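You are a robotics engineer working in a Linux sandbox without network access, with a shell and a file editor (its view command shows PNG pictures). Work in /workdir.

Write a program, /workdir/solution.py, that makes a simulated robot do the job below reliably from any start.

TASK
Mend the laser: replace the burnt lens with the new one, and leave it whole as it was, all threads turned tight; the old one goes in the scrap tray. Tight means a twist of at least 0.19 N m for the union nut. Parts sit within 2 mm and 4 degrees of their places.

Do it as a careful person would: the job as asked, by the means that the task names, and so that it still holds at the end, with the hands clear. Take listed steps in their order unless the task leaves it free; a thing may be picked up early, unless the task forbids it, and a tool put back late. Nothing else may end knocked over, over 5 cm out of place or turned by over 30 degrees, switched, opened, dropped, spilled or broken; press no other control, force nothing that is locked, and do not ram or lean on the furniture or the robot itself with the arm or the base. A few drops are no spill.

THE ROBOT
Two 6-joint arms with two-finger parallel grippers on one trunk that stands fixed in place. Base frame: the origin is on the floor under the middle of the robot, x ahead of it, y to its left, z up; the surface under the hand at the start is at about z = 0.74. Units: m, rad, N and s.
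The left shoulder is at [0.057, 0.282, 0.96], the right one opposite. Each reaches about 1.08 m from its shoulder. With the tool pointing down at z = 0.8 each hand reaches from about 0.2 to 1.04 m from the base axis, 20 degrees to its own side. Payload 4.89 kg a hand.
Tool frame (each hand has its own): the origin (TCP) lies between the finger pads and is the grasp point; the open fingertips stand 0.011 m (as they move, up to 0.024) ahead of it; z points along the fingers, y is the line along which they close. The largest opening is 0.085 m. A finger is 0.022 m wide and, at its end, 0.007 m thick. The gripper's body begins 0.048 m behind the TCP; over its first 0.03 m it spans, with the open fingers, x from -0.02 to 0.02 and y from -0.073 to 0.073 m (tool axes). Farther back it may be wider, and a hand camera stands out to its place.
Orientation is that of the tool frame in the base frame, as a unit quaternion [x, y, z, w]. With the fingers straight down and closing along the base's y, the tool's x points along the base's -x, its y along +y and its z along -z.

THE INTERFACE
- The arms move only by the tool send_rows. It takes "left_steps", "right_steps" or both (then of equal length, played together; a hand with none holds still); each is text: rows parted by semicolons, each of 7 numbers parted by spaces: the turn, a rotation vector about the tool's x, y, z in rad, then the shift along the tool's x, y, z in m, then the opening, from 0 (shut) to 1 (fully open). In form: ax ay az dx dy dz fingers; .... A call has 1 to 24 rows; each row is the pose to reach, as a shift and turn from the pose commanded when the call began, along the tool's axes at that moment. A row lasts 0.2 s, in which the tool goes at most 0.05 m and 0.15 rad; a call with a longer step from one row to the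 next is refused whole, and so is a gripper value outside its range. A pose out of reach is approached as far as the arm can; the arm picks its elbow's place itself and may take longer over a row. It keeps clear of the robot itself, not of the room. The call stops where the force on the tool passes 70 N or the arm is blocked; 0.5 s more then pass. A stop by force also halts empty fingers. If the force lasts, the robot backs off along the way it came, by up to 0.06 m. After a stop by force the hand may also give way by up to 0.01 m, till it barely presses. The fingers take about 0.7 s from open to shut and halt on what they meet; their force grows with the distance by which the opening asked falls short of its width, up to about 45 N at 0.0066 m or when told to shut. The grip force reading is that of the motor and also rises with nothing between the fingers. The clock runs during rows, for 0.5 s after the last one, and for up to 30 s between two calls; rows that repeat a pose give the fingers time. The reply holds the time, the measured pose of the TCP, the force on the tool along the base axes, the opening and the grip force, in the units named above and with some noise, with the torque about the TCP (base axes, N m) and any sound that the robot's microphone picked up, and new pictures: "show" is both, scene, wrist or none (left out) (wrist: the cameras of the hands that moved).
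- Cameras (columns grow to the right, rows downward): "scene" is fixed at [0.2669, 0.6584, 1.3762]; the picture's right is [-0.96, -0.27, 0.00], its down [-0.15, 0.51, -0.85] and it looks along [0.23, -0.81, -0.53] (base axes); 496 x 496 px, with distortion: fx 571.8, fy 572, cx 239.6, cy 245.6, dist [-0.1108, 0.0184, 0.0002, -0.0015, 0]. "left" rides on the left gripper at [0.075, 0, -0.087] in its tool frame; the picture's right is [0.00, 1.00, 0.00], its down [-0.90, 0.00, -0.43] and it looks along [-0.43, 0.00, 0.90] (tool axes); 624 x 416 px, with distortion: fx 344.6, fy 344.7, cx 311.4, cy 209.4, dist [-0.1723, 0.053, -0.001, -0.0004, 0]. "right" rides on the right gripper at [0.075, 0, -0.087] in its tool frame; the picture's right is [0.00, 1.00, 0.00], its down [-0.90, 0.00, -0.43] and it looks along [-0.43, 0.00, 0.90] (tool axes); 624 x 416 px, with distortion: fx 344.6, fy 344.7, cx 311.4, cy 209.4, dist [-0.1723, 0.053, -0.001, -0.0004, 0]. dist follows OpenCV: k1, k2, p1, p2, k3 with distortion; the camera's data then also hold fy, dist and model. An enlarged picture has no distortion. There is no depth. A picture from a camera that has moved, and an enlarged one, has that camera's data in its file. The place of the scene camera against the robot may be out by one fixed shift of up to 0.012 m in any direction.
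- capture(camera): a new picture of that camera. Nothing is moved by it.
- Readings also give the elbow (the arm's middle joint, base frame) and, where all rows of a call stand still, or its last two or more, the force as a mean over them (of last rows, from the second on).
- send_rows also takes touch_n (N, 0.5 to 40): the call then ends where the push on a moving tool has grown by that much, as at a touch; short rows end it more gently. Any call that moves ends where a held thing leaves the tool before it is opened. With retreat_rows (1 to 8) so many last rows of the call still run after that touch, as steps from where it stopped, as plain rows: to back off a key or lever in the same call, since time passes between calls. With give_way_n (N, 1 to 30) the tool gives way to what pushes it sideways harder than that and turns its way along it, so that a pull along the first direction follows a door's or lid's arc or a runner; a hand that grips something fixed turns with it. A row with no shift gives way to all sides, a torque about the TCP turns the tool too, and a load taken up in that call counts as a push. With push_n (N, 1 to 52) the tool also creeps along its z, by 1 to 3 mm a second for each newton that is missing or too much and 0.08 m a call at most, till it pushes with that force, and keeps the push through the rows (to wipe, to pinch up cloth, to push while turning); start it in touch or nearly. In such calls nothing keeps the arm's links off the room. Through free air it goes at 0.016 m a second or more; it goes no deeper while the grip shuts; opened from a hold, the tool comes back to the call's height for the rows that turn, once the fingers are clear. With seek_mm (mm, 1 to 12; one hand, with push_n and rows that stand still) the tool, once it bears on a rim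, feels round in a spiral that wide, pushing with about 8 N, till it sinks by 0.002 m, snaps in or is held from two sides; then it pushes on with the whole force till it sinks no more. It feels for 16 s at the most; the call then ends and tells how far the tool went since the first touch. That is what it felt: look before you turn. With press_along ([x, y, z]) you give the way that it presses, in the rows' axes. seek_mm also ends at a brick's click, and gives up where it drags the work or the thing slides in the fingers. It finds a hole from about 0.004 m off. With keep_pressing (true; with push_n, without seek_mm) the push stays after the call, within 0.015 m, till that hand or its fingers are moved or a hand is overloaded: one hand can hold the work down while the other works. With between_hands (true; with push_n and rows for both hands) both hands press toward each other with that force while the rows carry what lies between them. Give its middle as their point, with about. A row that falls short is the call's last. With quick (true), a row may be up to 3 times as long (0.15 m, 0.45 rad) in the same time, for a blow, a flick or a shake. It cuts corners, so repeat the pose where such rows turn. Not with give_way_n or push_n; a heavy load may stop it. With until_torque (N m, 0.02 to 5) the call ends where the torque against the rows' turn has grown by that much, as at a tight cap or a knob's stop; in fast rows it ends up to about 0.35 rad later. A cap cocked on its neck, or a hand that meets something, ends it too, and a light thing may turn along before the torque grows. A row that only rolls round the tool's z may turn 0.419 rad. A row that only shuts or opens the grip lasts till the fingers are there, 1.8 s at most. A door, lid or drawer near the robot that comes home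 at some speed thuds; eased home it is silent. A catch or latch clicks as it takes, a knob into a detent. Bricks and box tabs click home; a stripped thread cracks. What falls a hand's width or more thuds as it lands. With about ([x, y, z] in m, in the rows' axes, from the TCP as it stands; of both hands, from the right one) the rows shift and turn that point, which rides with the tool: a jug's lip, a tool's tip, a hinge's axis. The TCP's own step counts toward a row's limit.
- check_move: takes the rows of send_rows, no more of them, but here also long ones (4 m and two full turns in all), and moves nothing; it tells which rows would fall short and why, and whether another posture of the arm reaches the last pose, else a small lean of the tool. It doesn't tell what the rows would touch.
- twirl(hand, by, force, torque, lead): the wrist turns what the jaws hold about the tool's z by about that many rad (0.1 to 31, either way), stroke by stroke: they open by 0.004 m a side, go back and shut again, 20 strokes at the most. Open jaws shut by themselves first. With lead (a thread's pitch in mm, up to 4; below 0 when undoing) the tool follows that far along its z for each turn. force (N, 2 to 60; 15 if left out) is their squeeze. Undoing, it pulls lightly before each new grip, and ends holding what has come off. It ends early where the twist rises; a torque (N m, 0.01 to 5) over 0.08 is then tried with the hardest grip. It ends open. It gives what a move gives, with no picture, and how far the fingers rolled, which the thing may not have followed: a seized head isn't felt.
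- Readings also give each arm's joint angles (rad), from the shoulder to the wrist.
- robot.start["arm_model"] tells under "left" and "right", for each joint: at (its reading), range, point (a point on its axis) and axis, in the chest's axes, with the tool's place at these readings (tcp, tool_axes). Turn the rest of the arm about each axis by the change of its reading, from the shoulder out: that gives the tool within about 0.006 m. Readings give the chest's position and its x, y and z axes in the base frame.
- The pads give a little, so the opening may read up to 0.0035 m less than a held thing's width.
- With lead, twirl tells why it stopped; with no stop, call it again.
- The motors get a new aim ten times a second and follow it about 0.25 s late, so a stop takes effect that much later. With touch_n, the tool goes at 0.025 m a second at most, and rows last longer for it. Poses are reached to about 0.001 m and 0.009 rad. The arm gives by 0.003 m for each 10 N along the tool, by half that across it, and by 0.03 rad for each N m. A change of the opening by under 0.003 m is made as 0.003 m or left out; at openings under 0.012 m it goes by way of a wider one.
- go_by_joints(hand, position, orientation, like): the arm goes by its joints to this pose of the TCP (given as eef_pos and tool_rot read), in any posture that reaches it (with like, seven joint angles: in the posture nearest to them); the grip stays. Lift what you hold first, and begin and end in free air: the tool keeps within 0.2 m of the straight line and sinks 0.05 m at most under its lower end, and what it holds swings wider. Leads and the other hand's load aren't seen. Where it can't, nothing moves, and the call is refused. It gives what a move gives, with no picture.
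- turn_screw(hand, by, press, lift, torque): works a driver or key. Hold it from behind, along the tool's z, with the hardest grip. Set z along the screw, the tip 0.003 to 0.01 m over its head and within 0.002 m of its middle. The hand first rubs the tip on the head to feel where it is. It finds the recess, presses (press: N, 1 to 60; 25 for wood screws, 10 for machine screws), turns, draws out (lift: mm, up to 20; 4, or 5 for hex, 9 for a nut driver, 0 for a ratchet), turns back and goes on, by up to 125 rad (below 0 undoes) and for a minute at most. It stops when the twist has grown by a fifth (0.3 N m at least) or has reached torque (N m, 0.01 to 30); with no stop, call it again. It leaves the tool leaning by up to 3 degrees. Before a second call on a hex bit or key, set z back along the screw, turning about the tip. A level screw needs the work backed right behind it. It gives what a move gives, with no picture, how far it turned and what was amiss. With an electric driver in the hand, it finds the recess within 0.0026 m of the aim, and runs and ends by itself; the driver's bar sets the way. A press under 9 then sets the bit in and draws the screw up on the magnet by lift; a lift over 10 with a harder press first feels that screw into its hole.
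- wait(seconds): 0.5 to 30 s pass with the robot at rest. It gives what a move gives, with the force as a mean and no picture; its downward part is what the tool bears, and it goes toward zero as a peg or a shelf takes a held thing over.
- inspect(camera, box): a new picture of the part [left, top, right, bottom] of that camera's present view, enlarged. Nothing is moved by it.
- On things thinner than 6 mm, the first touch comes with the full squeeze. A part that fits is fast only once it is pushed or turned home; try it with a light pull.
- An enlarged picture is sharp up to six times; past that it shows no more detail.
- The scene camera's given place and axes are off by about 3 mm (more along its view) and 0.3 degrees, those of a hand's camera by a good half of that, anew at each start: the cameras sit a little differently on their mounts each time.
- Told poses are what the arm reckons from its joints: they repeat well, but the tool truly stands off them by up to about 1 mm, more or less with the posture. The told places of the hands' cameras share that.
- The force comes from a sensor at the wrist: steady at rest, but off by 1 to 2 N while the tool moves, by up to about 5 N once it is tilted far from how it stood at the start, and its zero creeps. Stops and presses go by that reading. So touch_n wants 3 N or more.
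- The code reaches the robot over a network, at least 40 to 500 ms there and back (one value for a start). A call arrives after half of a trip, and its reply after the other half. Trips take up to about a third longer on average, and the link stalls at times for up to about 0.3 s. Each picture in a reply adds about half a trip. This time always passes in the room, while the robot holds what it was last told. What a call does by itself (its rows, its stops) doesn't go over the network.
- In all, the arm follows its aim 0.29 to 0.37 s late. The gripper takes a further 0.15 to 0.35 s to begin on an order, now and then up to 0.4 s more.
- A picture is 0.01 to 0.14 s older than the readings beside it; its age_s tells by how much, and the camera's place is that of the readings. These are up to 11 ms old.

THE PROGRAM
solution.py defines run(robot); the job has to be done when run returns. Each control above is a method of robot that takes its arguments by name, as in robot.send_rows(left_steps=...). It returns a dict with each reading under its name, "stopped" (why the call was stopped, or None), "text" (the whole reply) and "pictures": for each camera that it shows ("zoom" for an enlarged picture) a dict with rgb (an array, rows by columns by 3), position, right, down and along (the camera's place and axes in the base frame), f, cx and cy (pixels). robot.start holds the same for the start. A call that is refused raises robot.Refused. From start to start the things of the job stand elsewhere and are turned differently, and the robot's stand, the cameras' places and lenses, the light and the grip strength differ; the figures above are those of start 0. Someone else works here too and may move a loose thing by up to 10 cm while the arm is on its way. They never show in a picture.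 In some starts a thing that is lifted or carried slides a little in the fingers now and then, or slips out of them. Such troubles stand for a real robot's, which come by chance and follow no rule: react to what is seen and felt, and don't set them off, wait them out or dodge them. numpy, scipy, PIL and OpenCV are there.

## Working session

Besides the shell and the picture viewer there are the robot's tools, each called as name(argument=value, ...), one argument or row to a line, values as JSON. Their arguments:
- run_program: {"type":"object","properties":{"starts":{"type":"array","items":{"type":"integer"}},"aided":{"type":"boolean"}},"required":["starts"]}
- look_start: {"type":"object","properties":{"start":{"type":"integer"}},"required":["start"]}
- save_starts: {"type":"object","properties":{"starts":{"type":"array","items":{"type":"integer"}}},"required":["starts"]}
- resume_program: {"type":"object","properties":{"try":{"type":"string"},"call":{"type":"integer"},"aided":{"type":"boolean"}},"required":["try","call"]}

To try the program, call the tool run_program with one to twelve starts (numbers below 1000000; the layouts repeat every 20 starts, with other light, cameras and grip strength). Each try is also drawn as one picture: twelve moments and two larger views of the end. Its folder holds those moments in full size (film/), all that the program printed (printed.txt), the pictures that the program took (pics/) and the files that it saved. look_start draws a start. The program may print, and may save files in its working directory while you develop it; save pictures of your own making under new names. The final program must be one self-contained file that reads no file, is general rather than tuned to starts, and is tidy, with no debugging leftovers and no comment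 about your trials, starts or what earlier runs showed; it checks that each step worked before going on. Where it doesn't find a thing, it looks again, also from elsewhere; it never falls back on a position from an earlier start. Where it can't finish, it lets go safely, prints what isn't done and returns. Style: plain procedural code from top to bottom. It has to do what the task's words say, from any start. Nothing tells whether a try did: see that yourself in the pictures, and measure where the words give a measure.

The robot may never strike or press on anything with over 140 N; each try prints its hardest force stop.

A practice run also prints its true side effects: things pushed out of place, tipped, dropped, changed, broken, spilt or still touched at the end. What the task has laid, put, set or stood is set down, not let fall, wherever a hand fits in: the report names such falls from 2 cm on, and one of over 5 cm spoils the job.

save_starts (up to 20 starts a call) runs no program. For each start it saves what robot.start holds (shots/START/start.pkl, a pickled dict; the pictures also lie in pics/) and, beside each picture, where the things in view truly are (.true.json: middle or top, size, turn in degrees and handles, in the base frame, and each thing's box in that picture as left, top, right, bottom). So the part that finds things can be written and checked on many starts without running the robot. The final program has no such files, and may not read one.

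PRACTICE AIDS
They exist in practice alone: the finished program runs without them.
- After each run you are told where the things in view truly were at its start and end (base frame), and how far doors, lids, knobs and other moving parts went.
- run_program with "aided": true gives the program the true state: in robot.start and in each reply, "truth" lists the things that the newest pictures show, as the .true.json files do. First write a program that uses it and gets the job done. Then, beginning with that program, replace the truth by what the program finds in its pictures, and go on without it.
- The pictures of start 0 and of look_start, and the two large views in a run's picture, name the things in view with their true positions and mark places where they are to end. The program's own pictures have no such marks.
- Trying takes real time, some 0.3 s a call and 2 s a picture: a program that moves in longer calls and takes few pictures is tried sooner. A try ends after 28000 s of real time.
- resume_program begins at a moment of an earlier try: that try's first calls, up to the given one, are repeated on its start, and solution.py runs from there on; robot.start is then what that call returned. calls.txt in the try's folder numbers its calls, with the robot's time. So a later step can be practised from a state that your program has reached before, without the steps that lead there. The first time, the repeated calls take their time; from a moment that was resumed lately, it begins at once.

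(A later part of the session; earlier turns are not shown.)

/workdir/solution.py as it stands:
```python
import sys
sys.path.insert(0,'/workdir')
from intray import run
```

```bash
cd /workdir && cp v/main_v6.py solution.py && wc -l main.py && sed -n 1,420p main.py
```

```text
1168 main.py
"""Replace the burnt lens of a laser head, with the right arm and its camera.

The union nut is unscrewed and parked, the rings and cones above the lens are lifted off together and parked, the
burnt lens is set down in the scrap tray, and the head is built up again on the new lens and tightened. Parts that
slip or are moved are looked for, stood upright if they have toppled, and put back in their order.
"""
from functools import lru_cache
from types import SimpleNamespace

import cv2
import numpy as np
from scipy.ndimage import binary_fill_holes, distance_transform_edt, label
from scipy.spatial.transform import Rotation

MM = 0.001
EAST, NORTH, UP = np.eye(3)
FULL_OPENING = 0.085
MOST_LEAN = 0.75
LEANS = MOST_LEAN * np.linspace(-1, 1, 5)
CELL = 0.005
OVERVIEW = 0.33
TRIES = 5
YAWS = 0.3 * np.arange(-16, 17)
BLURS = (3.0, 2.2, 1.4, 1.0, 0.6, 0.6)

PITCH = 0.0015
THREAD_LENGTH = 0.0045
STROKE_YAWS = (-1.5, 1.64)
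TIGHT = 0.4

TRAY_HALF = np.array([0.06, 0.05])
TRAY_HEIGHT = 0.025
TRAY_FLOOR = 0.004

# The parts are solids of revolution, given as (radius, height) in mm: the outline outside and in the bore, the rims
# that show as edges, and rings just under the skin that show the colour. seat is the height of the foot over the
# table when the part is fitted, and clear is the height of the head without this part and those above it.
RING_BORE = [(15.5, 0), (15.5, 4.3), (10.7, 4.3)]
LENS = dict(seat=75, clear=79, colour='red',
            outside=[(22, 0), (22, 12), (14, 12), (14, 16)], bore=RING_BORE + [(0, 4.3)],
            rims=[(22, 0.4), (22, 11.3), (13.9, 16), (10.9, 15.8), (15.5, 0), (10.7, 4.3)],
            skin=[(18.5, 1.2), (20.8, 6), (18, 10.8)], window=[(6, 5.5), (6, 14.8)])
PARTS = {
    'burnt lens': dict(LENS, glass='sooty'),
    'new lens': dict(LENS, glass='pale'),
    'seal ring': dict(seat=87, clear=91, colour='pale',
                      outside=[(22, 0), (22, 10), (14, 10), (14, 14)], bore=RING_BORE,
                      rims=[(22, 0), (22, 10.2), (13.9, 14), (10.7, 14), (15.5, 0), (10.7, 4.3)],
                      skin=[(18.5, 1.2), (20.8, 5), (18, 8.8)]),
    'powder ring': dict(seat=97, clear=101, colour='yellow',
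                        outside=[(22, 0), (22, 12), (14, 12), (14, 16)], bore=RING_BORE,
                        rims=[(22, 0.2), (22, 11.5), (13.9, 16), (10.7, 16), (15.5, 0), (10.7, 4.3)],
                        skin=[(18.5, 1.2), (20.8, 6), (18, 10.8)]),
    'inner cone': dict(seat=109, clear=113, colour='grey',
                       outside=[(22, 0), (22, 10), (15, 10), (4, 36)], bore=RING_BORE + [(2, 36)],
                       rims=[(22, 0), (21.8, 10.2), (15, 10.2), (4, 36), (1.8, 36), (15.3, 0)],
                       skin=[(18.5, 1.2), (20.8, 5), (18, 8.8), (9.5, 19), (5, 30)]),
    'outer cone': dict(seat=119, clear=145, colour='copper',
                       outside=[(22, 0), (22, 10), (18, 10), (7, 34)], bore=[(15.3, 0), (15.3, 10), (3.5, 34)],
                       rims=[(22, 0.3), (21.7, 10), (18, 10), (7, 34), (3.5, 34), (15.3, 0)],
                       skin=[(18.5, 1.2), (20.8, 5), (13.6, 17), (8.6, 28)]),
    'nut': dict(seat=64, clear=153, colour='dark',
                outside=[(29, 0), (29, 69), (27, 71)], bore=[(24, 0), (24, 65), (18.8, 65)],
                rims=[(29, 0.5), (29, 69), (27.1, 71.1), (18.8, 71.1)],
                skin=[(26.5, 1.2), (27.8, 12), (27.8, 35), (27.8, 58), (25, 69.8), (21.5, 69.8)]),
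}
STACK = ('seal ring', 'powder ring', 'inner cone', 'outer cone')
HEAD_HEIGHT = PARTS['nut']['clear'] * MM


class Slipped(Exception):
    """The part is not, or no longer, properly in the fingers."""


class Stuck(Exception):
    """The job cannot go on."""


# ---------------------------------------------------------------- shapes

def apart(points, point):
    """The level distance."""
    return np.linalg.norm((points - point)[..., :2], axis=-1)


def circle(radius, height, count=16):
    angle = np.linspace(0, 2 * np.pi, count, endpoint=False)
    return np.stack([radius * np.cos(angle), radius * np.sin(angle), np.full(count, height)], 1)


def grid_round(centre, half, step):
    """A square of level points round a point, as rows x columns x 3."""
    line = np.arange(-round(half / step), round(half / step) + 1) * step
    return centre + line[:, None, None] * EAST + line[None, :, None] * NORTH


@lru_cache(None)
def pile_of(*names):
    """The shape, in metres, of one part or of several that sit in one another, lowest first."""
    first = PARTS[names[0]]
    pile = SimpleNamespace(names=names, seat=first['seat'] * MM, clear=first['clear'] * MM,
                           sections=[], rims=[], skin=[])
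    for part in map(PARTS.get, names):
        lines = {key: (np.array(part[key]) + [0, part['seat'] - first['seat']]) * MM
                 for key in ('outside', 'bore', 'rims', 'skin', 'window') if key in part}
        pile.sections.append((lines['outside'], lines['bore']))
        pile.rims += [circle(*rim, 96) for rim in lines['rims']]
        pile.skin += [(np.vstack([circle(*ring) for ring in lines[key]]), part[colour])
                      for key, colour in (('skin', 'colour'), ('window', 'glass')) if key in lines]
    pile.rims = np.array(pile.rims)
    pile.outline = np.vstack([outside for outside, _ in pile.sections])
    pile.radius, pile.height = pile.outline.max(0)
    pile.grip = 0.0455 if 'nut' in names else min(pile.sections[-1][0][1, 1] / 2, 0.011)
    return pile


def thing_at(pile, foot, axis=UP):
    """A pile in a pose, with its middle, its lowest and highest level, and the radius that it covers on the table."""
    slant = np.hypot(*axis[:2])
    level, spread = foot[2] + pile.outline[:, 1] * axis[2], pile.outline[:, 0] * slant
    return SimpleNamespace(pile=pile, foot=foot, axis=axis, middle=foot + axis * pile.height / 2,
                           low=(level - spread).min(), high=(level + spread).max(),
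                           radius=np.hypot(pile.radius, slant * pile.height / 2), upright=axis[2] > 0.98,
                           frame=Rotation.align_vectors([axis], [UP])[0].as_matrix())


def resting_poses(pile, point):
    """The ways in which a pile can rest on a level place: upright, on its side, and a flat one upside down."""
    tilts = [np.pi / 2, 2.11] if 'cone' in pile.names[-1] else [np.pi / 2, np.pi]
    axes = [UP] + [axis for tilt in tilts for axis in circle(np.sin(tilt), np.cos(tilt), 16 if tilt < np.pi else 1)]
    things = [thing_at(pile, -axis * pile.height / 2, axis) for axis in axes]
    return [thing_at(pile, point + thing.foot - thing.low * UP, thing.axis) for thing in things]


def in_sight(thing, points, eye):
    """Which points, given in a thing's own frame, it does not itself hide from an eye."""
    sight = (eye - thing.foot) @ thing.frame - points
    sight /= np.linalg.norm(sight, axis=-1, keepdims=True)
    ray = points[..., None, :] + sight[..., None, :] * np.geomspace(0.002, 0.1, 20)[:, None]
    radius, height = np.hypot(ray[..., 0], ray[..., 1]), ray[..., 2]
    solid = [(radius < np.interp(height, outside[:, 1], outside[:, 0], 0, 0) - 0.0002)
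             & (radius > np.interp(height, bore[:, 1], bore[:, 0]) - 0.001) for outside, bore in thing.pile.sections]
    return ~np.any(solid, (0, -1))


# ---------------------------------------------------------------- pictures

def ramp(value, zero, one):
    return np.clip((value - zero) / (one - zero), 0, 1)


def colour_maps(rgb, wood_saturation):
    """How much each pixel looks like each material, and the saturation of the table's wood.

    The wood is the reference for brightness and cast. Its expected saturation tells it from paper in warm light.
    """
    image = cv2.GaussianBlur(rgb.astype(np.float32) / 255, (0, 0), 0.8)
    hue, sat, val = cv2.split(cv2.cvtColor(image, cv2.COLOR_RGB2HSV))
    woody = (hue > 12) & (hue < 60) & (sat > 0.72 * wood_saturation) & (sat < 0.6) & (val > 0.25)
    usual = np.float32([0.7, 0.56, 0.4])
    reference = np.median(image[woody], axis=0) if woody.mean() > 0.03 else usual
    glaring_wood = (val > 0.97) & (hue > 20) & (hue < 65) & (sat > 0.1) & (sat < 0.45)
    saturation = 1 - reference[2] / reference[0]
    unlike_paper = sat > 0.5 * saturation
    glare = ramp(val, 0.9, 0.97)
    hue, sat, val = cv2.split(cv2.cvtColor(image * (usual / reference), cv2.COLOR_RGB2HSV))
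    hue = (hue + 90) % 360 - 90
    lit = ramp(val, 0.1, 0.18)
    wood = ramp(hue, 20, 25) * ramp(hue, 46, 41) * ramp(sat, 0.28, 0.34) * ramp(sat, 0.64, 0.57) * ramp(val, 0.3, 0.38)
    maps = {'wood': np.maximum(wood, glaring_wood & unlike_paper),
            'red': ramp(hue, -25, -15) * ramp(hue, 15, 10) * ramp(sat, 0.2, 0.35) * lit,
            'copper': ramp(hue, 9, 14) * ramp(hue, 32, 27) * ramp(sat, 0.48, 0.58) * lit,
            'yellow': ramp(hue, 32, 37) * ramp(hue, 75, 65) * ramp(sat + 0.12 * glare, 0.55, 0.66) * lit,
            'dark': ramp(val, 0.54, 0.38) * ramp(sat * val, 0.17, 0.11),
            'grey': ramp(sat, 0.4, 0.28) * ramp(val, 0.12, 0.2) * (1 - 0.3 * ramp(val, 0.6, 0.75)) * ~glaring_wood,
            'pale': ramp(sat, 0.34, 0.24) * ramp(val, 0.36, 0.5) * ~glaring_wood}
    return dict(maps, sooty=(1 - maps['pale']) * (1 - maps['red'])), saturation


def gradients(rgb):
    image = cv2.GaussianBlur(np.sqrt(rgb.astype(np.float32) + 6), (0, 0), 0.6)
    return [cv2.Sobel(image, -1, *way) / 8 for way in ((1, 0), (0, 1))]


def project(pic, points):
    offset = points - pic['position']
    depth = np.maximum(offset @ pic['along'], 1e-3)
    x, y = offset @ pic['right'] / depth, offset @ pic['down'] / depth
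    k1, k2, p1, p2, k3 = pic['dist']
    r2 = np.minimum(x * x + y * y, 3)
    k = 1 + r2 * (k1 + r2 * (k2 + r2 * k3))
    u = x * k + 2 * p1 * x * y + p2 * (r2 + 2 * x * x)
    v = y * k + 2 * p2 * x * y + p1 * (r2 + 2 * y * y)
    return np.stack([pic['f'] * u + pic['cx'], pic['fy'] * v + pic['cy']], -1)


def sample(image, pixels):
    grid = pixels.reshape(-1, pixels.shape[-2], 2).astype(np.float32)
    return cv2.remap(image, grid, None, cv2.INTER_LINEAR).reshape(pixels.shape[:-1] + image.shape[2:])


def share(pic, colour, points, places):
    """For each place, how much of a patch of points round it has a colour in the picture (0 to 1)."""
    pixels = project(pic, places[:, None] + points)
    seen = sample(pic['open'], pixels)
    return (sample(pic[colour], pixels) * seen).sum(1) / np.maximum(seen.sum(1), 0.6 * len(points))


def peaks(places, score, least, spacing):
    """The places with the highest scores over a least one, best first and no nearer to one another than given."""
    found = []
    while score.max(initial=least) > least:
        found.append((score.max(), places[score.argmax()]))
        score = np.where(apart(places, found[-1][1]) < spacing, least, score)
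    return found


def likeness(pics, thing, shifts):
    """For each shift of a thing, how well the pictures show its colours on its skin (0 to 1)."""
    score, count = np.ones(len(shifts)), 0
    for pic in pics:
        for points, colour in thing.pile.skin:
            points = points[in_sight(thing, points, pic['position'])] @ thing.frame.T
            if len(points):
                weight = min(len(points) / 16, 1)
                score *= (0.02 + share(pic, colour, points, thing.foot + shifts)) ** weight
                count += weight
    return score ** (1 / max(count, 1))


def contrast(pics, thing, shifts):
    """For each shift of a thing, how free of its colour the pictures are just outside its outline (0.6 to 1)."""
    rims = thing.pile.rims[:, ::4].reshape(-1, 3) @ thing.frame.T
    shares = []
    for pic in pics:
        outward = Rotation.align_vectors([pic['position'] - thing.middle], [UP])[0].apply(circle(1, 0))
        halo = rims[np.argmax(rims @ outward.T, 0)] + 0.004 * outward
        halo = np.vstack([halo, (halo + np.roll(halo, 1, 0)) / 2])
        shares.append(share(pic, PARTS[thing.pile.names[-1]]['colour'], halo, thing.foot + shifts))
    return np.maximum(1 - 1.5 * np.mean(shares, 0), 0.6)


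def rims_in_view(pic, thing):
    """The points on a thing's rims that a picture shows, their pixels, and the direction across the rim at each."""
    points = thing.foot + thing.pile.rims @ thing.frame.T
    pixels = project(pic, points)
    normals = (np.roll(pixels, 1, 1) - np.roll(pixels, -1, 1))[..., ::-1] * [1, -1]
    normals /= np.linalg.norm(normals, axis=-1, keepdims=True) + 1e-9
    seen = ((pixels > 2) & (pixels < np.array(pic['rgb'].shape[1::-1]) - 3)).all(-1)
    seen &= in_sight(thing, thing.pile.rims, pic['position'])
    return points[seen], pixels[seen], normals[seen]


def fit_rims(pics, thing, shifts, turns=(), blurs=BLURS):
    """Shift and turn a thing, within about the given spans, till its rims lie on edges in the pictures.

    Returns the thing in its new pose, and how well rims and edges agree.
    """
    moves = np.array([[*shift, 0, 0, 0] for shift in shifts] + [[0, 0, 0, *turn] for turn in turns])
    across = np.arange(-40, 40.1, 0.5)
    random = np.random.default_rng(0)
    spread = np.eye(len(moves)) / 2
    for blur in blurs:
        edges, slopes = [], []
        for pic in pics:
            points, pixels, normals = rims_in_view(pic, thing)
            if len(points) < 30:
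                return thing, 0.0
            strips = pixels[:, None] + normals[:, None] * across[:, None]
            change = sum(sample(pic['gradient'][way], strips) * normals[:, way, None, None] for way in (0, 1))
            edges.append(np.linalg.norm(change, axis=-1))
            flow = moves[:, None, :3] + np.cross(moves[:, None, 3:], points - thing.middle)
            slopes.append(((project(pic, points + 0.01 * flow) - pixels) * normals).sum(-1) / 0.01)
        edge = np.vstack(edges)
        edge = edge / (edge + 0.2)
        ridge = cv2.GaussianBlur(edge, (0, 1), blur) - cv2.GaussianBlur(edge, (0, 1), 6 + 2 * blur)
        tried = random.normal(size=(1500, len(moves))) @ spread
        column = ((tried @ np.hstack(slopes) - across[0]) * 2 + 0.5).astype(int).clip(0, len(across) - 1)
        agreement = ridge[np.arange(len(ridge)), column].mean(1)
        ranked = tried[np.argsort(-agreement)]
        spread = 1.2 * np.linalg.cholesky(np.cov(ranked[:45].T)).T
        step = ranked[:1 if blur > 1 else 8].mean(0) @ moves
        axis = Rotation.from_rotvec(step[3:]).apply(thing.axis)
        thing = thing_at(thing.pile, thing.middle + step[:3] - axis * thing.pile.height / 2, axis)
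    return thing, agreement.max()


def recognise(pics, guesses, span, on_head=False):
    """Of several guesses at what rests near a place and how, the one that the pictures bear out best, or None.

    The guesses are narrowed down by colour, by a rough fit of the rims and by a fine one.
    """
    def colours(thing, shifts):
        return likeness(pics, thing, shifts) * (1 if on_head else contrast(pics, thing, shifts))

    if not pics:
        return None
    shifts = grid_round(np.zeros(3), span, 0.003).reshape(-1, 3)
    spans = np.diag([0.004, 0.004, 0.003])
    ranked = []
    for guess in guesses:
        score = colours(guess, shifts)
        foot = guess.foot + shifts[score > score.max() - 0.02].mean(0)
        if score.max() > 0.3:
            ranked.append((score.max(), guess.low, thing_at(guess.pile, foot, guess.axis)))
    for count, blurs in ((80, BLURS[:2]), (8, BLURS)):
        entries, ranked = sorted(ranked, key=lambda entry: -entry[0])[:count], []
        for _, floor, guess in entries:
            thing, agreement = fit_rims(pics, guess, spans, 0.15 * np.eye(3), blurs)
            extent = np.mean([len(rims_in_view(pic, thing)[0]) for pic in pics]) / 400
            merit = agreement * extent ** 0.4 * colours(thing, np.zeros((1, 3)))[0]
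            ranked.append((merit / (1 + ((thing.low - floor) / 0.012) ** 2), floor, thing))
    merit, _, thing = max(ranked, key=lambda entry: entry[0], default=(0, 0, None))
    if merit < 0.075:
        return None
    if abs(thing.axis[2]) > 0.98:
        axis = np.sign(thing.axis[2]) * UP
        thing = fit_rims(pics, thing_at(thing.pile, thing.middle - axis * thing.pile.height / 2, axis), spans)[0]
    return thing


def take_picture(job):
    """A picture from the hand, with its colour maps and the mask of what the fingers and their load leave open."""
    pic = dict(job.robot.capture(camera='right')['pictures']['right'])
    for key in ('position', 'right', 'down', 'along'):
        pic[key] = np.array(pic[key], float)
    pic['position'] += job.turn.apply(job.camera_error)
    maps, saturation = colour_maps(pic['rgb'], job.wood_saturation)
    pic.update(maps, gradient=gradients(pic['rgb']), bare=False)
    if job.head is None:
        job.wood_saturation = saturation
    half = job.width / 2 - 0.004
    (left, top), (right, _) = project(pic, job.position + job.turn.apply([[0.016, -half, 0.024], [0.016, half, 0.024]]))
    pic['open'] = np.ones(pic['rgb'].shape[:2], np.float32)
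    pic['open'][int(top):, :int(left)] = pic['open'][int(top):, int(right):] = 0
    if job.held:
        load = load_at(job, job.position, job.turn)
        rims = project(pic, load.foot + load.pile.rims @ load.frame.T).reshape(-1, 2).astype(np.int32)
        cv2.fillConvexPoly(pic['open'], cv2.convexHull(rims), 0)
        cv2.polylines(pic['open'], [cv2.convexHull(rims)], True, 0, 25)
    if job.wood is not None and pic['position'][2] > job.table + 0.19:
        seen = table_in_view(job, pic)
        wood = cv2.morphologyEx(pic['wood'], cv2.MORPH_OPEN, np.ones((7, 7), np.uint8))
        patches = label(seen & (sample(wood, project(pic, job.cells)) > 0.3))[0]
        pic['bare'] = (patches > 0) & (np.bincount(patches.ravel())[patches] > 30)
        job.wood[seen] = pic['bare'][seen]
        job.ever_bare |= pic['bare']
    return pic


# ---------------------------------------------------------------- the arm

def tool_turn(yaw, lean=0.0):
    """Fingers down, the camera on the robot's side at yaw 0; a positive lean tips the fingers away from the camera."""
    return Rotation.from_euler('ZY', [yaw, np.pi - lean])


def load_at(job, position, turn):
    """The held pile, as it is when the tool has this pose."""
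    return thing_at(job.held.pile, position + turn.apply(job.held.foot), turn.apply(job.held.axis))


def note_readings(job, reply):
    job.position = np.array(reply['right_eef_pos'], float)
    job.turn = Rotation.from_quat(reply['right_tool_rot'])
    job.twist = reply['right_wrist_torque'][2]
    job.width = reply['right_width']
    job.pan = reply['right_joint angles'][0]


def set_aim(job, position, turn):
    """Keep track of the commanded pose, which the rows count from. The yaw is unwrapped along the wrist's range."""
    job.aim, job.aim_turn = position, turn
    x, y, z = turn.as_matrix().T
    job.yaw = job.pan + (np.arctan2(-y[0], y[1]) - job.pan + np.pi) % (2 * np.pi) - np.pi
    job.lean = np.arctan2(-x[2], -z[2])


def send(job, rows, **stops):
    """Play rows of (turn, shift) with the present opening. Returns whether the call was stopped."""
    text = '; '.join(' '.join(f'{value:.5f}' for value in (*row, job.opening / FULL_OPENING)) for row in rows)
    reply = job.robot.send_rows(right_steps=text, **stops)
    note_readings(job, reply)
    if reply['stopped'] or 'out of reach' in reply['text']:
        set_aim(job, job.position, job.turn)
    else:
        set_aim(job, job.aim + job.aim_turn.apply(rows[-1][3:]), job.aim_turn * Rotation.from_rotvec(rows[-1][:3]))
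    if job.held and (job.width < 0.03 or 'left the tool' in reply['text']):
        raise Slipped
    return bool(reply['stopped'])


def move(job, target, yaw=None, lean=None, step=0.04, **stops):
    """Go straight to a pose. Returns whether something stopped the hand on the way."""
    goal = np.array([*target, job.yaw if yaw is None else yaw, job.lean if lean is None else lean])
    for _ in range(4):
        start = np.array([*job.aim, job.yaw, job.lean])
        count = int(max(np.linalg.norm((goal - start)[:3]) / step, np.linalg.norm((goal - start)[3:]) / 0.13)) + 1
        back = job.aim_turn.inv()
        rows = [[*(back * tool_turn(*pose[3:])).as_rotvec(), *back.apply(pose[:3] - job.aim)]
                for pose in np.linspace(start, goal, count + 1)[1:25]]
        if send(job, rows, **stops):
            return True
        if count <= 24:
            break
    # Single readings scatter, so the tracked pose is only drawn a little toward each.
    error = (job.aim_turn.inv() * job.turn).as_rotvec()
    set_aim(job, job.aim + 0.25 * (job.position - job.aim), job.aim_turn * Rotation.from_rotvec(0.25 * error))
    return False


def travel(job, target, yaw, lean=0.0):
    """Rise till the hand and its load pass over what is on the way, go across, and come down to the target."""
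    if job.held:
        hang = max(-load_at(job, np.zeros(3), tool_turn(0, tilt)).low for tilt in np.linspace(job.lean, lean, 5))
        height = job.table + job.held.pile.clear + 0.012 + hang
    else:
        height = job.table + (OVERVIEW if large_thing_between(job, job.aim, target) else HEAD_HEIGHT + 0.037)
    height = max(height, min(target[2], job.aim[2]))
    legs = [(target, yaw, lean)]
```

```bash
cd /workdir && cat intray.py dev.py; ls runs | tail -20
```

```text
"""development only: drops a lens into the scrap tray again and again"""
import sys,os,numpy as np
sys.path.insert(0,'/workdir')
import dev
def patch(spy):
    M=dev.M; start=int(os.getcwd().split('start')[-1].split('_')[0]); rng=np.random.default_rng(start); B=('burnt lens',)
    def state():
        spy.capture(camera='right'); t=dev.S['full']['scrap tray']; l=dev.S['full']['new lens']; a=np.radians(t['yaw'])
        d=(np.array(l['centre'])-t['centre'])*1000; u=np.array([[np.cos(a),np.sin(a),0],[-np.sin(a),np.cos(a),0],[0,0,1]])@d
        return 'lens%s tilt %d tray%s %d'%(np.round(u).astype(int).tolist(),l['tilt'],np.round(np.array(t['centre'][:2])*1000).astype(int).tolist(),t['yaw'])
    def take_off(job,names):
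        M.PARTS['burnt lens']=M.PARTS['new lens']; M.pile_of.cache_clear(); M.find_on_head=lambda j,n:None
        t=job.loose.pop('new lens'); job.loose['burnt lens']=M.thing_at(M.pile_of(*B),t.foot)
        for k in range(6):
            try:
                M.take(job,M.locate(job,B)); M.locate_tray(job)
                off=rng.choice([-1,1],2)*[.034,.024]*np.minimum(rng.uniform(.2,1.5,2),1.08); h=rng.uniform(.03,.14)
                place=job.tray[0]+M.Rotation.from_euler('z',job.tray[1]).apply([*off,h])
                M.travel(job,M.position_for(job,place,0,0),0.0); job.held=None; M.set_fingers(job,job.width+.006)
            except M.Slipped: dev.log('NATURAL')
            M.recover(job); dev.log('DROP',state()); n=dev.S['n']
            M.scrap(job,B); dev.log('DONE',state(),'calls',dev.S['n']-n)
        raise M.Stuck('experiment over')
    M.take_off=take_off
def run(robot): dev.run(robot,patch)
"""development wrapper: logs calls, fits and truth; the program itself is main.py"""
import sys, time, pickle, functools, importlib, traceback, numpy as np
sys.path.insert(0,'/workdir')
import main as M
np.set_printoptions(precision=4,suppress=True,linewidth=250)
LOG=[]; S={'n':0,'clock':0,'truth':{},'pics':[], 'depth':0,'full':{}}
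def log(*a):
    with open('log.txt','a') as f: f.write('  '*S['depth']+' '.join(str(x) for x in a)+'\n')
NAMES={'union nut':'nut','outer cone':'cone','inner cone':'inner','powder ring':'powder','seal ring':'seal','new lens':'new','burnt lens':'burnt','scrap tray':'tray'}
class Spy:
    Refused=Exception
    def __init__(s,r): s.r=r; s.start=r.start; s.Refused=r.Refused; s.truth(r.start)
    def truth(s,r):
        t=r.get('truth') or []
        if isinstance(t,dict): t=t.get('things',[])
        out=[]
        for o in t:
            if o['name'] in NAMES and 'centre' in o:
                c=o.get('centre',o.get('top')); v=(round(c[0]*1000),round(c[1]*1000),round(o['foot_top_z'][0]*1000) if 'foot_top_z' in o else c[2],o.get('tilt'))
                if S['truth'].get(o['name'])!=v: out.append('%s%s'%(NAMES[o['name']],v))
                S['truth'][o['name']]=v; S['full'][o['name']]=o
        if out: log('TRUTH',*out)
    def __getattr__(s,name):
        fn=getattr(s.r,name)
        def call(**kw):
            r=fn(**kw); S['n']+=1; S['clock']=r.get('clock',0)
            ex=[l for l in r['text'].split('\n') if not l.startswith(('left_','right_','chest','clock')) and 'joints allow' not in l and 'pics/' not in l and l.strip()]
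            opts={k:v for k,v in kw.items() if 'steps' not in k}; rows=kw.get('right_steps','')
            if 'right_eef_pos' in r:
                log('#%d t%.1f'%(S['n'],S['clock']),name[:4],opts or '','n%d'%len(rows.split(';')) if rows else '','p',np.round(np.array(r['right_eef_pos'])*1000,1),'F',r['right_ft_force'],'Tz',r['right_wrist_torque'][2],'w',r['right_width'],'g',r['right_grasp_force'],'|'.join(ex)[:230])
            else: log('#%d'%S['n'],name,'|'.join(ex)[:300])
            s.truth(r); return r
        return call
def short(x):
    if isinstance(x,np.ndarray): return str(np.round(x*1000,1)) if x.size<=3 else 'arr'
    if isinstance(x,(tuple,list)): return '('+', '.join(short(v) for v in x)+')' if len(x)<7 else 'list%d'%len(x)
    if isinstance(x,dict): return '{}'
    if isinstance(x,(float,np.floating)): return '%.3f'%x
    if hasattr(x,'robot'): return ''
    if hasattr(x,'pile'): return '<%s foot %s tilt %.0f hd %.0f>'%('+'.join(n.split()[0] for n in x.pile.names),short(x.foot),np.degrees(np.arccos(np.clip(x.axis[2],-1,1))),np.degrees(np.arctan2(x.axis[1],x.axis[0])))
    return str(x)
def trace(name,head=True,after=None):
    if not hasattr(M,name): return
    fn=getattr(M,name)
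    @functools.wraps(fn)
    def w(*a,**k):
        if head: log('>>',name,*[short(x) for x in a]); S['depth']+=1
        t=time.process_time()
        try: r=fn(*a,**k)
        except Exception as e:
            if head: S['depth']-=1
            log('!!',name,type(e).__name__,e); raise
        if head: S['depth']-=1
        if r is not None or after or not head: log('<<',name,short(r),after(*a) if after else '','cpu%.1f'%(time.process_time()-t))
        return r
    setattr(M,name,w)
def setup():
    importlib.reload(M)
    for n in ('find_head','locate','locate_tray','find_on_head','take','park','set_down','seat_on_head','unscrew','screw_on','recover','take_off','put_on','let_go','lift','reach_for','scrap','withdraw'): trace(n)
    trace('measure_head',after=lambda j:'head %s table %.4f cam %s'%(short(j.head),j.table,short(j.camera_error)))
    trace('look_at_load',False,after=lambda j:'foot %s tilt %.1f'%(short(j.held.foot),np.degrees(np.arctan2(-j.held.axis[0],-j.held.axis[2]))))
    for n in ('spot_tray','parking_pose','choose_grip','blobs'): trace(n,False)
    rec=M.recognise; fr=M.fit_rims
    def recognise(pics,guesses,span,**k):
        S['quiet']=True; t=time.process_time(); r=rec(pics,guesses,span,**k); m=0
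        if r is not None:
            q,a=fr(pics,r,np.eye(3)*.001,blurs=(.6,)); l=M.likeness(pics,r,np.zeros((1,3)))[0]; m=a*l*(np.mean([len(M.rims_in_view(p,r)[0]) for p in pics])/400)**.4
        S['quiet']=False; log('<< recognise n%d'%len(guesses),short(r),'merit %.3f'%m,'pic%d'%len(S['pics']),'cpu%.1f'%(time.process_time()-t)); return r
    def fit_rims(*a,**k):
        r=fr(*a,**k)
        if not S.get('quiet'): log('<< fit_rims',short(r))
        return r
    M.recognise=recognise; M.fit_rims=fit_rims
    tp=M.take_picture
    def take(job,*a,**k):
        p=tp(job,*a,**k); S['job']=job; h=job.held
        S['pics'].append(dict(n=S['n'],cam=job.camera_error.copy(),truth=dict(S['truth']),full=dict(S['full']),held=h and (h.pile.names,h.foot,h.axis),position=job.position.copy(),quat=job.turn.as_quat(),width=job.width)); return p
    M.take_picture=take
def finish():
    job=S.get('job')
    pickle.dump(dict(pics=S['pics'],job={k:v for k,v in vars(job).items() if k!='robot'} if job else None),open('dump.pkl','wb'))
def run(robot,patch=None):
    setup(); spy=Spy(robot)
    if patch: patch(spy)
    try: M.run(spy)
    except Exception: log(traceback.format_exc()); print(traceback.format_exc()[-600:])
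    finish()
032_start12004
032_start12006
033_start13000
033_start13001
033_start13005
033_start13007
033_start14000
033_start14003
033_start14004
033_start14012
034_start14000
034_start14004
034_start14005
034_start14008
034_start15002
034_start15013
035_start16002
035_start16003
035_start16007
035_start16011
```

```bash
cd /workdir && sed -n 420,800p main.py
```

```text
    legs = [(target, yaw, lean)]
    if target[2] < height - 0.005:
        legs.insert(0, ([*target[:2], height], yaw, lean))
    if job.aim[2] < height - 0.005:
        legs.insert(0, ([*job.aim[:2], height], None, None))
    for leg in legs:
        if move(job, *leg, step=0.025 if job.held else 0.04):
            raise Stuck('the arm met something on its way')


def set_fingers(job, opening):
    job.opening = min(opening, FULL_OPENING)
    send(job, [np.zeros(6)] * 2)


def roll(job, angle, rise=0.0, step=0.4, **stops):
    """Roll the tool about its own axis, anticlockwise seen from above. Returns whether the call was stopped."""
    count = min(int(abs(angle) / step) + 1, 24)
    return send(job, [np.array([0, 0, -angle, 0, 0, -rise]) * (row + 1) / count for row in range(count)], **stops)


def spare_reach(job, position, yaw, lean=0.0):
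    """How much farther out the arm could take the tool from this pose; also small near the ends of the wrist's roll."""
    wrist = position - tool_turn(yaw, lean).apply([0, 0, 0.242]) - job.shoulder
    distance = max(np.hypot(*wrist[:2]), 0.14)
    longest = np.hypot(np.sqrt(max(0.817 ** 2 - wrist[2] ** 2, 0)) + 0.1 * np.cos(lean), 0.133)
    pan = np.arctan2(wrist[1], wrist[0]) - np.arcsin(0.133 / distance)
    return min(longest - distance, distance - 0.2, 0.2 * (2.9 - abs(yaw - pan)))


def within_reach(job, position):
    """The position itself, or the nearest one toward the shoulder that the upright tool reaches with some to spare."""
    outward = (position - job.shoulder) * [1, 1, 0]
    return position - outward / np.linalg.norm(outward) * max(0.02 - spare_reach(job, position, 0.0), 0)


def park_left_arm(robot):
    position = np.array(robot.start['left_eef_pos'], float)
    way = np.array([min(position[0], 0.45), max(position[1], 0.5), max(position[2], 1.12)]) - position
    shift = Rotation.from_quat(robot.start['left_tool_rot']).inv().apply(way)
    count = min(int(np.linalg.norm(way) / 0.04) + 1, 24)
    rows = [' '.join(f'{value:.4f}' for value in (0, 0, 0, *shift * (row + 1) / count, 1)) for row in range(count)]
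    robot.send_rows(left_steps='; '.join(rows))


# ---------------------------------------------------------------- room on the table

def known_things(job):
    """Middle, radius and top of the head and of the loose piles."""
    return [(job.head, 0.031, job.table + HEAD_HEIGHT)] + [(thing.middle, thing.radius, thing.high)
                                                           for thing in job.loose.values()]


def table_in_view(job, pic):
    """The cells of the table that a picture shows, with neither the hand nor a known thing before them."""
    seen = sample(pic['open'], project(pic, job.cells)) > 0.99
    sight = (pic['position'] - job.cells) / (pic['position'][2] - job.table)
    for middle, radius, top in known_things(job):
        for level in np.linspace(0.01, top - job.table, 8):
            seen &= apart(job.cells + level * sight, middle) > radius + 0.006
    return seen


def beyond_tray(job, points):
    """How far outside the scrap tray's rim points lie; negative inside."""
    centre, yaw = job.tray
    local = (points - centre) @ Rotation.from_euler('z', yaw).as_matrix()
    return (np.abs(local[..., :2]) - TRAY_HALF).max(-1)


def known_floor(job):
    """The cells that have been seen bare at some time, and those of the scrap tray."""
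    return job.ever_bare | (job.tray is not None and beyond_tray(job, job.cells) < 0)


def large_thing_between(job, start, end):
    """Whether the straight way between two points grazes something large, such as a standing leaflet, or ends on it."""
    depth = CELL * distance_transform_edt(~known_floor(job) & (apart(job.cells, job.head) > 0.06))
    way = np.linspace(start, end, 20)
    return (apart(job.cells[depth > 0.06][:, None], way) < np.minimum(0.05 + 0.6 * apart(way, end), 0.1)).any()


def height_map(job, spared=lambda points: False):
    """How high things may stand over each cell, but for one in a spared area.

    What is not known is taken to rise steeply from its outline.
    """
    bare = job.wood | spared(job.cells)
    heights = np.where(bare, 0, np.minimum(0.005 + 1.5 * CELL * distance_transform_edt(~bare), 0.3))
    if job.tray is not None:
        outside = beyond_tray(job, job.cells)
        heights[outside < 0.015] = np.minimum(heights[outside < 0.015], TRAY_HEIGHT)
        heights[outside < 0] = TRAY_HEIGHT
        heights[outside < -0.008] = 0
    for middle, radius, top in known_things(job):
        if not spared(middle):
            heights[apart(job.cells, middle) < radius] = top - job.table
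    return heights


def room(job, heights, poses, opening):
    """For each pose (position, yaw, lean), the hand's gap to the things on the table, or its spare reach if less.

    A want of reach counts tenfold, since the gaps are reckoned cautiously and the reach is not.
    """
    half = opening / 2
    finger = [(0.006, half + 0.003, 0.016, 0.005), (-0.006, half + 0.003, 0.016, 0.005),
              (0, half + 0.009, -0.004, 0.012), (0, half + 0.016, -0.03, 0.016), (0, 0.05, -0.065, 0.02)]
    balls = np.array([(x, side * y, z, radius) for x, y, z, radius in finger for side in (-1, 1)]
                     + [(0, 0, -0.09, 0.042), (0, 0, -0.16, 0.05), (0, 0, -0.27, 0.12),
                        (0.075, 0, -0.087, 0.03), (0.045, 0, -0.1, 0.02)])
    distance = apart(job.cells, poses[0][0])
    near = (heights > 0) & (distance < np.where(heights > 0.06, 0.35, 0.17))
    near &= (distance < 0.08) | (np.indices(near.shape) % 2 == 0).all(0)
    columns, tops = job.cells[near][:, :2], job.table + heights[near]
    gaps = []
    for position, yaw, lean in poses:
        centres = position + tool_turn(yaw, lean).apply(balls[:, :3])
        spare = spare_reach(job, position + tool_turn(yaw, lean).apply(-0.06 * abs(lean) * UP), yaw, lean)
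        beside = np.linalg.norm(centres[:, None, :2] - columns, axis=-1)
        above = np.maximum(centres[:, 2:] - tops, 0)
        gaps.append((np.hypot(beside, above) - balls[:, 3:]).min(initial=min(spare, 10 * spare)))
    return np.array(gaps)


def roomiest(job, poses, gaps, bonus=0.0):
    """The pose with enough room and the least turning from where the hand is, and its room."""
    turning = np.array([0.001 * abs(yaw - job.yaw) + 0.01 * abs(lean) for _, yaw, lean in poses])
    best = np.argmax(np.minimum(gaps, 0.02) - turning + bonus * (gaps > 0.003))
    return poses[best], gaps[best]


def parking_pose(job, lean):
    """A place on bare table near the head, and a yaw, with room for the held pile and for the hand; or None."""
    heights = height_map(job)
    free = (CELL * distance_transform_edt((heights == 0) & job.wood))[::3, ::3].ravel()
    places = job.cells[::3, ::3].reshape(-1, 3)
    distance = apart(places, job.shoulder)
    merit = 1 + np.minimum(free, 0.07) - 0.1 * apart(places, job.head) - 0.3 * np.maximum(distance - 0.8, 0)
    # On the robot's side of the head, a part that slips is the likeliest to roll off the table.
    merit -= 0.15 * np.maximum(job.head[0] - places[:, 0], 0)
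    merit[(free < job.held.radius + 0.008) | (distance > 0.88)] = 0
    # A pile that is left lying should have room for the hand to lean either way when it is taken again.
    lying = load_at(job, job.position, tool_turn(0, lean)).axis[2] < 0.7
    leans = [lean, -MOST_LEAN, MOST_LEAN] if lying else [lean]
    choices = []
    for value, place in peaks(places, merit, 0, 0.04)[:12]:
        options = [[(position_for(job, place, yaw, lean), yaw, tilt) for yaw in job.yaw + YAWS] for tilt in leans]
        gaps = np.array([room(job, heights, poses, job.width + 0.014) for poses in options])
        (_, yaw, _), gap = roomiest(job, options[0], np.minimum(gaps[0], np.maximum(gaps.min(0), 0.002)))
        if gap > 0:
            choices.append((value + 2 * min(gap, 0.02), len(choices), place, yaw))
    return max(choices)[2:] if choices else None


# ---------------------------------------------------------------- finding things

def find_head(job):
    """Search the table from above for the black nut round the copper cone, and confirm it from straight over it."""
    whole = pile_of('nut', 'outer cone')
    shifts = grid_round(np.zeros(3), 0.33, 0.004).reshape(-1, 3)
    move(job, [*job.aim[:2], max(job.aim[2], 1.1)])
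    for view in ([0.5, 0], [0.68, 0], [0.35, 0], [0.55, -0.25], [0.5, 0.2]):
        move(job, [*view, 1.12], 0.0, 0.0)
        guess = thing_at(whole, np.array([*view, job.table + whole.seat]))
        for _, foot in peaks(guess.foot + shifts, likeness([take_picture(job)], guess, shifts), 0.6, 0.04)[:2]:
            move(job, within_reach(job, np.array([*foot[:2], 1.06])), 0.0, 0.0)
            thing = recognise([take_picture(job)], [thing_at(whole, foot)], 0.03)
            if thing and thing.upright:
                return np.array([*thing.foot[:2], job.table])
    raise Stuck('the laser head was not found')


def measure_head(job):
    """Fix the head's axis, the table's height and the camera's mounting error, and map the table round the head."""
    job.cells = grid_round(job.head, 0.4, CELL)
    job.wood, job.ever_bare = np.zeros((2, *job.cells.shape[:2]), bool)
    feet, terms = [], []
    for yaw in (0.0, 1.5, 3.0, STROKE_YAWS[0]):
        move(job, job.head + 0.22 * UP, yaw, 0.0)
        thing = fit_rims([take_picture(job)], on_seat(job, 'nut', 'outer cone'), [0.005 * EAST, 0.005 * NORTH])[0]
        feet.append(thing.foot[:2])
        terms.append(np.hstack([np.eye(2), job.turn.as_matrix()[:2, :2]]))
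    # The mounting error turns with the hand and the head does not.
    job.head[:2] = np.linalg.lstsq(np.vstack(terms), np.hstack(feet), rcond=None)[0][:2]

    top = np.array([*job.head[:2], on_seat(job, 'nut').high + 0.022])
    set_fingers(job, 0.041)
    move(job, top + 0.012 * UP, STROKE_YAWS[0], 0.0)
    if not move(job, top - 0.012 * UP, step=0.001, touch_n=4):
        raise Stuck('the nut was not felt where it was seen')
    job.table += job.position[2] - top[2]
    job.head[2] = job.cells[..., 2] = job.table
    move(job, job.aim + 0.006 * UP)

    nut = on_seat(job, 'nut')
    set_fingers(job, FULL_OPENING)
    move(job, grip_position(nut, job.yaw, 0.0), step=0.005, touch_n=5)
    job.camera_error = job.turn.inv().apply(nut.foot - fit_rims([take_picture(job)], nut, 0.005 * np.eye(3))[0].foot)


def on_seat(job, *names):
    """These parts as they are when fitted to the head."""
    return thing_at(pile_of(*names), job.head + pile_of(*names).seat * UP)


def look_over(job, heights, point, level):
    """Two pictures of a point from different sides, from a level or from as much higher as things round it need."""
    set_fingers(job, FULL_OPENING)
    yaws = job.yaw + YAWS
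    for rise in (0, 0.04, 0.08, 0.14, 0.22):
        position = within_reach(job, np.array([*point[:2], level + rise]))
        gaps = room(job, heights, [(position, yaw, 0.0) for yaw in yaws], FULL_OPENING)
        sweeps = [yaws[[index, index + 5]][::way] for index in range(len(yaws) - 5) for way in (1, -1)
                  if gaps[index:index + 6].min() > 0.01]
        if sweeps:
            first, last = min(sweeps, key=lambda sweep: abs(sweep[0] - job.yaw) + 0.1 * abs(sweep[1]))
            if apart(job.aim, position) > 0.01 or abs(job.lean) + abs(first - job.yaw) > 0.1:
                travel(job, position, first)
            pics = []
            for yaw in (first, last):
                move(job, position, yaw, 0.0)
                pics.append(take_picture(job))
            job.wood |= pics[0]['bare']
            return pics
    return []


def search_views(job):
    """Poses from which the whole work area round the head is seen."""
    views = [(0, 0, 0.0), (-0.1, 0.1, 1.5), (-0.1, -0.1, -1.5), (-0.05, 0, 3.0), (-0.05, 0.2, 0.0), (-0.05, -0.2, 0.0)]
    return [(within_reach(job, job.head + [x, y, OVERVIEW]), yaw) for x, y, yaw in views]


def blobs(job, pic, names):
    """The places in a picture with a spot of a part's colour and about its size, as (name, place).

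    Those come first that are near the head and where the table has been seen bare. Spots on or behind large things,
    such as a drawing on a leaflet, are left out.
    """
    seen = table_in_view(job, pic)
    places = job.cells[seen]
    doubt = apart(places, job.head) + 0.4 * ~known_floor(job)[seen]
    found = []
    for name in names:
        radius, colour = pile_of(name).radius, PARTS[name]['colour']
        score = (share(pic, colour, circle(0.7 * radius, radius), places)
                 * (1 - share(pic, colour, circle(1.9 * radius, radius), places)) ** 2)
        found += [(merit, name, place)
                  for merit, place in peaks(places, (score > 0.25) * (2 + score - doubt), 0, 2 * radius)]
    return [(name, place) for _, name, place in sorted(found, key=lambda entry: -entry[0])
            if not large_thing_between(job, job.head, place)]


def locate(job, names):
    """Find the loose pile that begins with the first of these parts, however it rests. The others may be in it."""
    spots = [(names[0], job.loose[names[0]].middle)] if names[0] in job.loose else []
    job.loose = {name: thing for name, thing in job.loose.items() if name not in names}
    runs = [names[first:last + 1] for last in range(len(names)) for first in range(last + 1)]
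    missing, in_vain = set(names), []
    for view in [None] + search_views(job) * 2:
        if view:
            travel(job, *view)
            spots = [(name, place) for name, place in blobs(job, take_picture(job), sorted(missing))
                     if not any(name == other and apart(place, near) < 0.03 for other, near in in_vain)]
        for name, place in spots[:3]:
            if name not in missing:
                continue
            guesses = [guess for run in runs if missing.issuperset(run)
                       for guess in resting_poses(pile_of(*run), np.array([*place[:2], job.table]))]
            thing = recognise(look_over(job, height_map(job), place, job.table + 0.12), guesses, 0.024)
            if thing and all(np.linalg.norm(thing.middle - other.middle) > 0.012 for other in job.loose.values()):
                job.loose[thing.pile.names[0]] = thing
                missing -= set(thing.pile.names)
            elif view:
                in_vain.append((name, place))
            if names[0] not in missing:
                return thing
    raise Stuck(f'the {names[0]} was not found')


def find_on_head(job, names):
    """Look at the head. Returns the pile there that begins with the first of these parts, or None."""
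    def look(guesses):
        heights = height_map(job, lambda points: apart(points, job.head) < 0.035)
        return recognise(look_over(job, heights, job.head, guesses[-1].high + 0.045), guesses, 0.009, on_head=True)

    seated = [on_seat(job, *names[:count + 1]) for count in range(len(names))]
    if names == ('nut',) and job.slipped:
        # A dropped nut can hang aslant on the outer cone.
        foot = on_seat(job, 'outer cone').foot
        thing = look(seated + [thing_at(pile_of('nut'), foot, axis) for axis in circle(np.sin(0.5), np.cos(0.5))])
        if thing and not thing.upright:
            return thing
    job.slipped = False
    return look(seated)


def spot_tray(job, pic):
    """The centre and the yaw of the scrap tray in this picture, or None."""
    edge = np.array([(side, along) for side in (-1, 1) for along in np.linspace(-1, 1, 7)])
    outline = np.vstack([edge, edge[:, ::-1]])
    # What lies in the tray counts as part of it.
    pic = dict(pic, yellow=np.maximum(pic['yellow'], binary_fill_holes(pic['yellow'] > 0.3) & (pic['yellow'] <= 0.3)))

    def best(places, yaws, margin):
        found = []
        for yaw in yaws:
            middle, inside, outside = (
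                share(pic, 'yellow', Rotation.from_euler('z', yaw).apply(np.c_[outline * half, np.zeros(len(outline))]),
                      places + TRAY_HEIGHT * UP) for half in (0.6 * TRAY_HALF, TRAY_HALF - margin, TRAY_HALF + margin))
            score = middle * inside * (1 - outside)
            found.append((score.max(), yaw, places[score > score.max() - 0.02].mean(0)))
        return max(found)

    places = job.cells[::2, ::2].reshape(-1, 3)
    places = places[share(pic, 'yellow', circle(0.035, TRAY_HEIGHT), places) > 0.4]
    score, yaw, centre = best(places, np.arange(0, np.pi, 0.26), 0.012) if len(places) else (0, 0, None)
    if score < 0.45:
        return None
    yaws = np.add.outer([yaw, yaw + np.pi / 2], np.linspace(-0.3, 0.3, 13)).ravel()
    _, yaw, centre = best(grid_round(centre, 0.016, 0.002).reshape(-1, 3), yaws, 0.004)
    return None if large_thing_between(job, job.head, centre) else (centre, yaw)


def locate_tray(job):
    """Find the scrap tray, first where it was last seen, and leave the hand over it."""
    views = search_views(job)
    for _ in range(15):
        aim = job.tray
        if aim is not None:
            travel(job, within_reach(job, aim[0] + 0.01 * EAST + 0.17 * UP), 0.0)
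        elif views:
            travel(job, *views.pop(0))
        else:
            break
        job.tray = spot_tray(job, take_picture(job))
        if aim is not None and job.tray is not None and apart(job.tray[0], aim[0]) < 0.02:
            return
    raise Stuck('the scrap tray was not found')


# ---------------------------------------------------------------- taking and putting

def grip_position(thing, yaw, lean):
    """Where the TCP goes to grip a pile; the fingers' lowest corners stay just over what the pile rests on."""
    turn = tool_turn(yaw, lean)
    by_its_ends = abs(turn.apply(NORTH) @ thing.axis) > 0.7
    point = thing.middle if by_its_ends else thing.foot + thing.pile.grip * thing.axis
    lowest = thing.low + 0.0025 + 0.0095 * np.cos(lean) + 0.011 * abs(np.sin(lean))
    return np.array([*point[:2], max(point[2], lowest)]) - turn.apply(0.0125 * UP)


def righting_lean(axis, lean):
    """The lean at which to put down a pile that is held at a lean, with an axis in the tool's frame.

    The pile is stood upright, or turned by a quarter toward it, if the hand can swing that far; else it stays as it is.
    """
    needed = np.arctan2(-axis[0], -axis[2])
    possible = np.clip(needed, -MOST_LEAN, MOST_LEAN)
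    return possible if abs(possible - lean) > min(abs(needed - lean), 1.4) - 0.1 else lean


def choose_grip(job, thing):
    """The yaw and lean, and the width to close on, that give the hand room and let it right a toppled pile."""
    def covered(points):
        along = np.clip((points - thing.foot) @ thing.axis, 0, thing.pile.height)
        return apart(points, thing.foot + np.multiply.outer(along, thing.axis)) < thing.pile.radius + 0.01

    heights = height_map(job, covered)
    heading = np.arctan2(thing.axis[1], thing.axis[0])
    kinds = [(2 * thing.pile.radius, job.yaw + YAWS if abs(thing.axis[2]) == 1 else heading + np.pi * np.arange(-2, 3))]
    if thing.pile.names == ('nut',) and abs(thing.axis[2]) < 0.3:
        kinds.append((thing.pile.height, heading + np.pi * np.arange(-1.5, 2)))
    choices = []
    for width, yaws in kinds:
        poses = [(grip_position(thing, yaw, lean), yaw, lean) for yaw in yaws for lean in LEANS]
        frames = np.array([tool_turn(yaw, lean).as_matrix() for _, yaw, lean in poses])
        gaps = room(job, heights, poses, min(width + 0.018, FULL_OPENING))
        for failed in job.failed_grips:
            gaps -= 0.02 * (abs(frames[:, :, 1] @ failed[:, 1]) > 0.9) * (frames[:, :, 2] @ failed[:, 2] > 0.95)
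```

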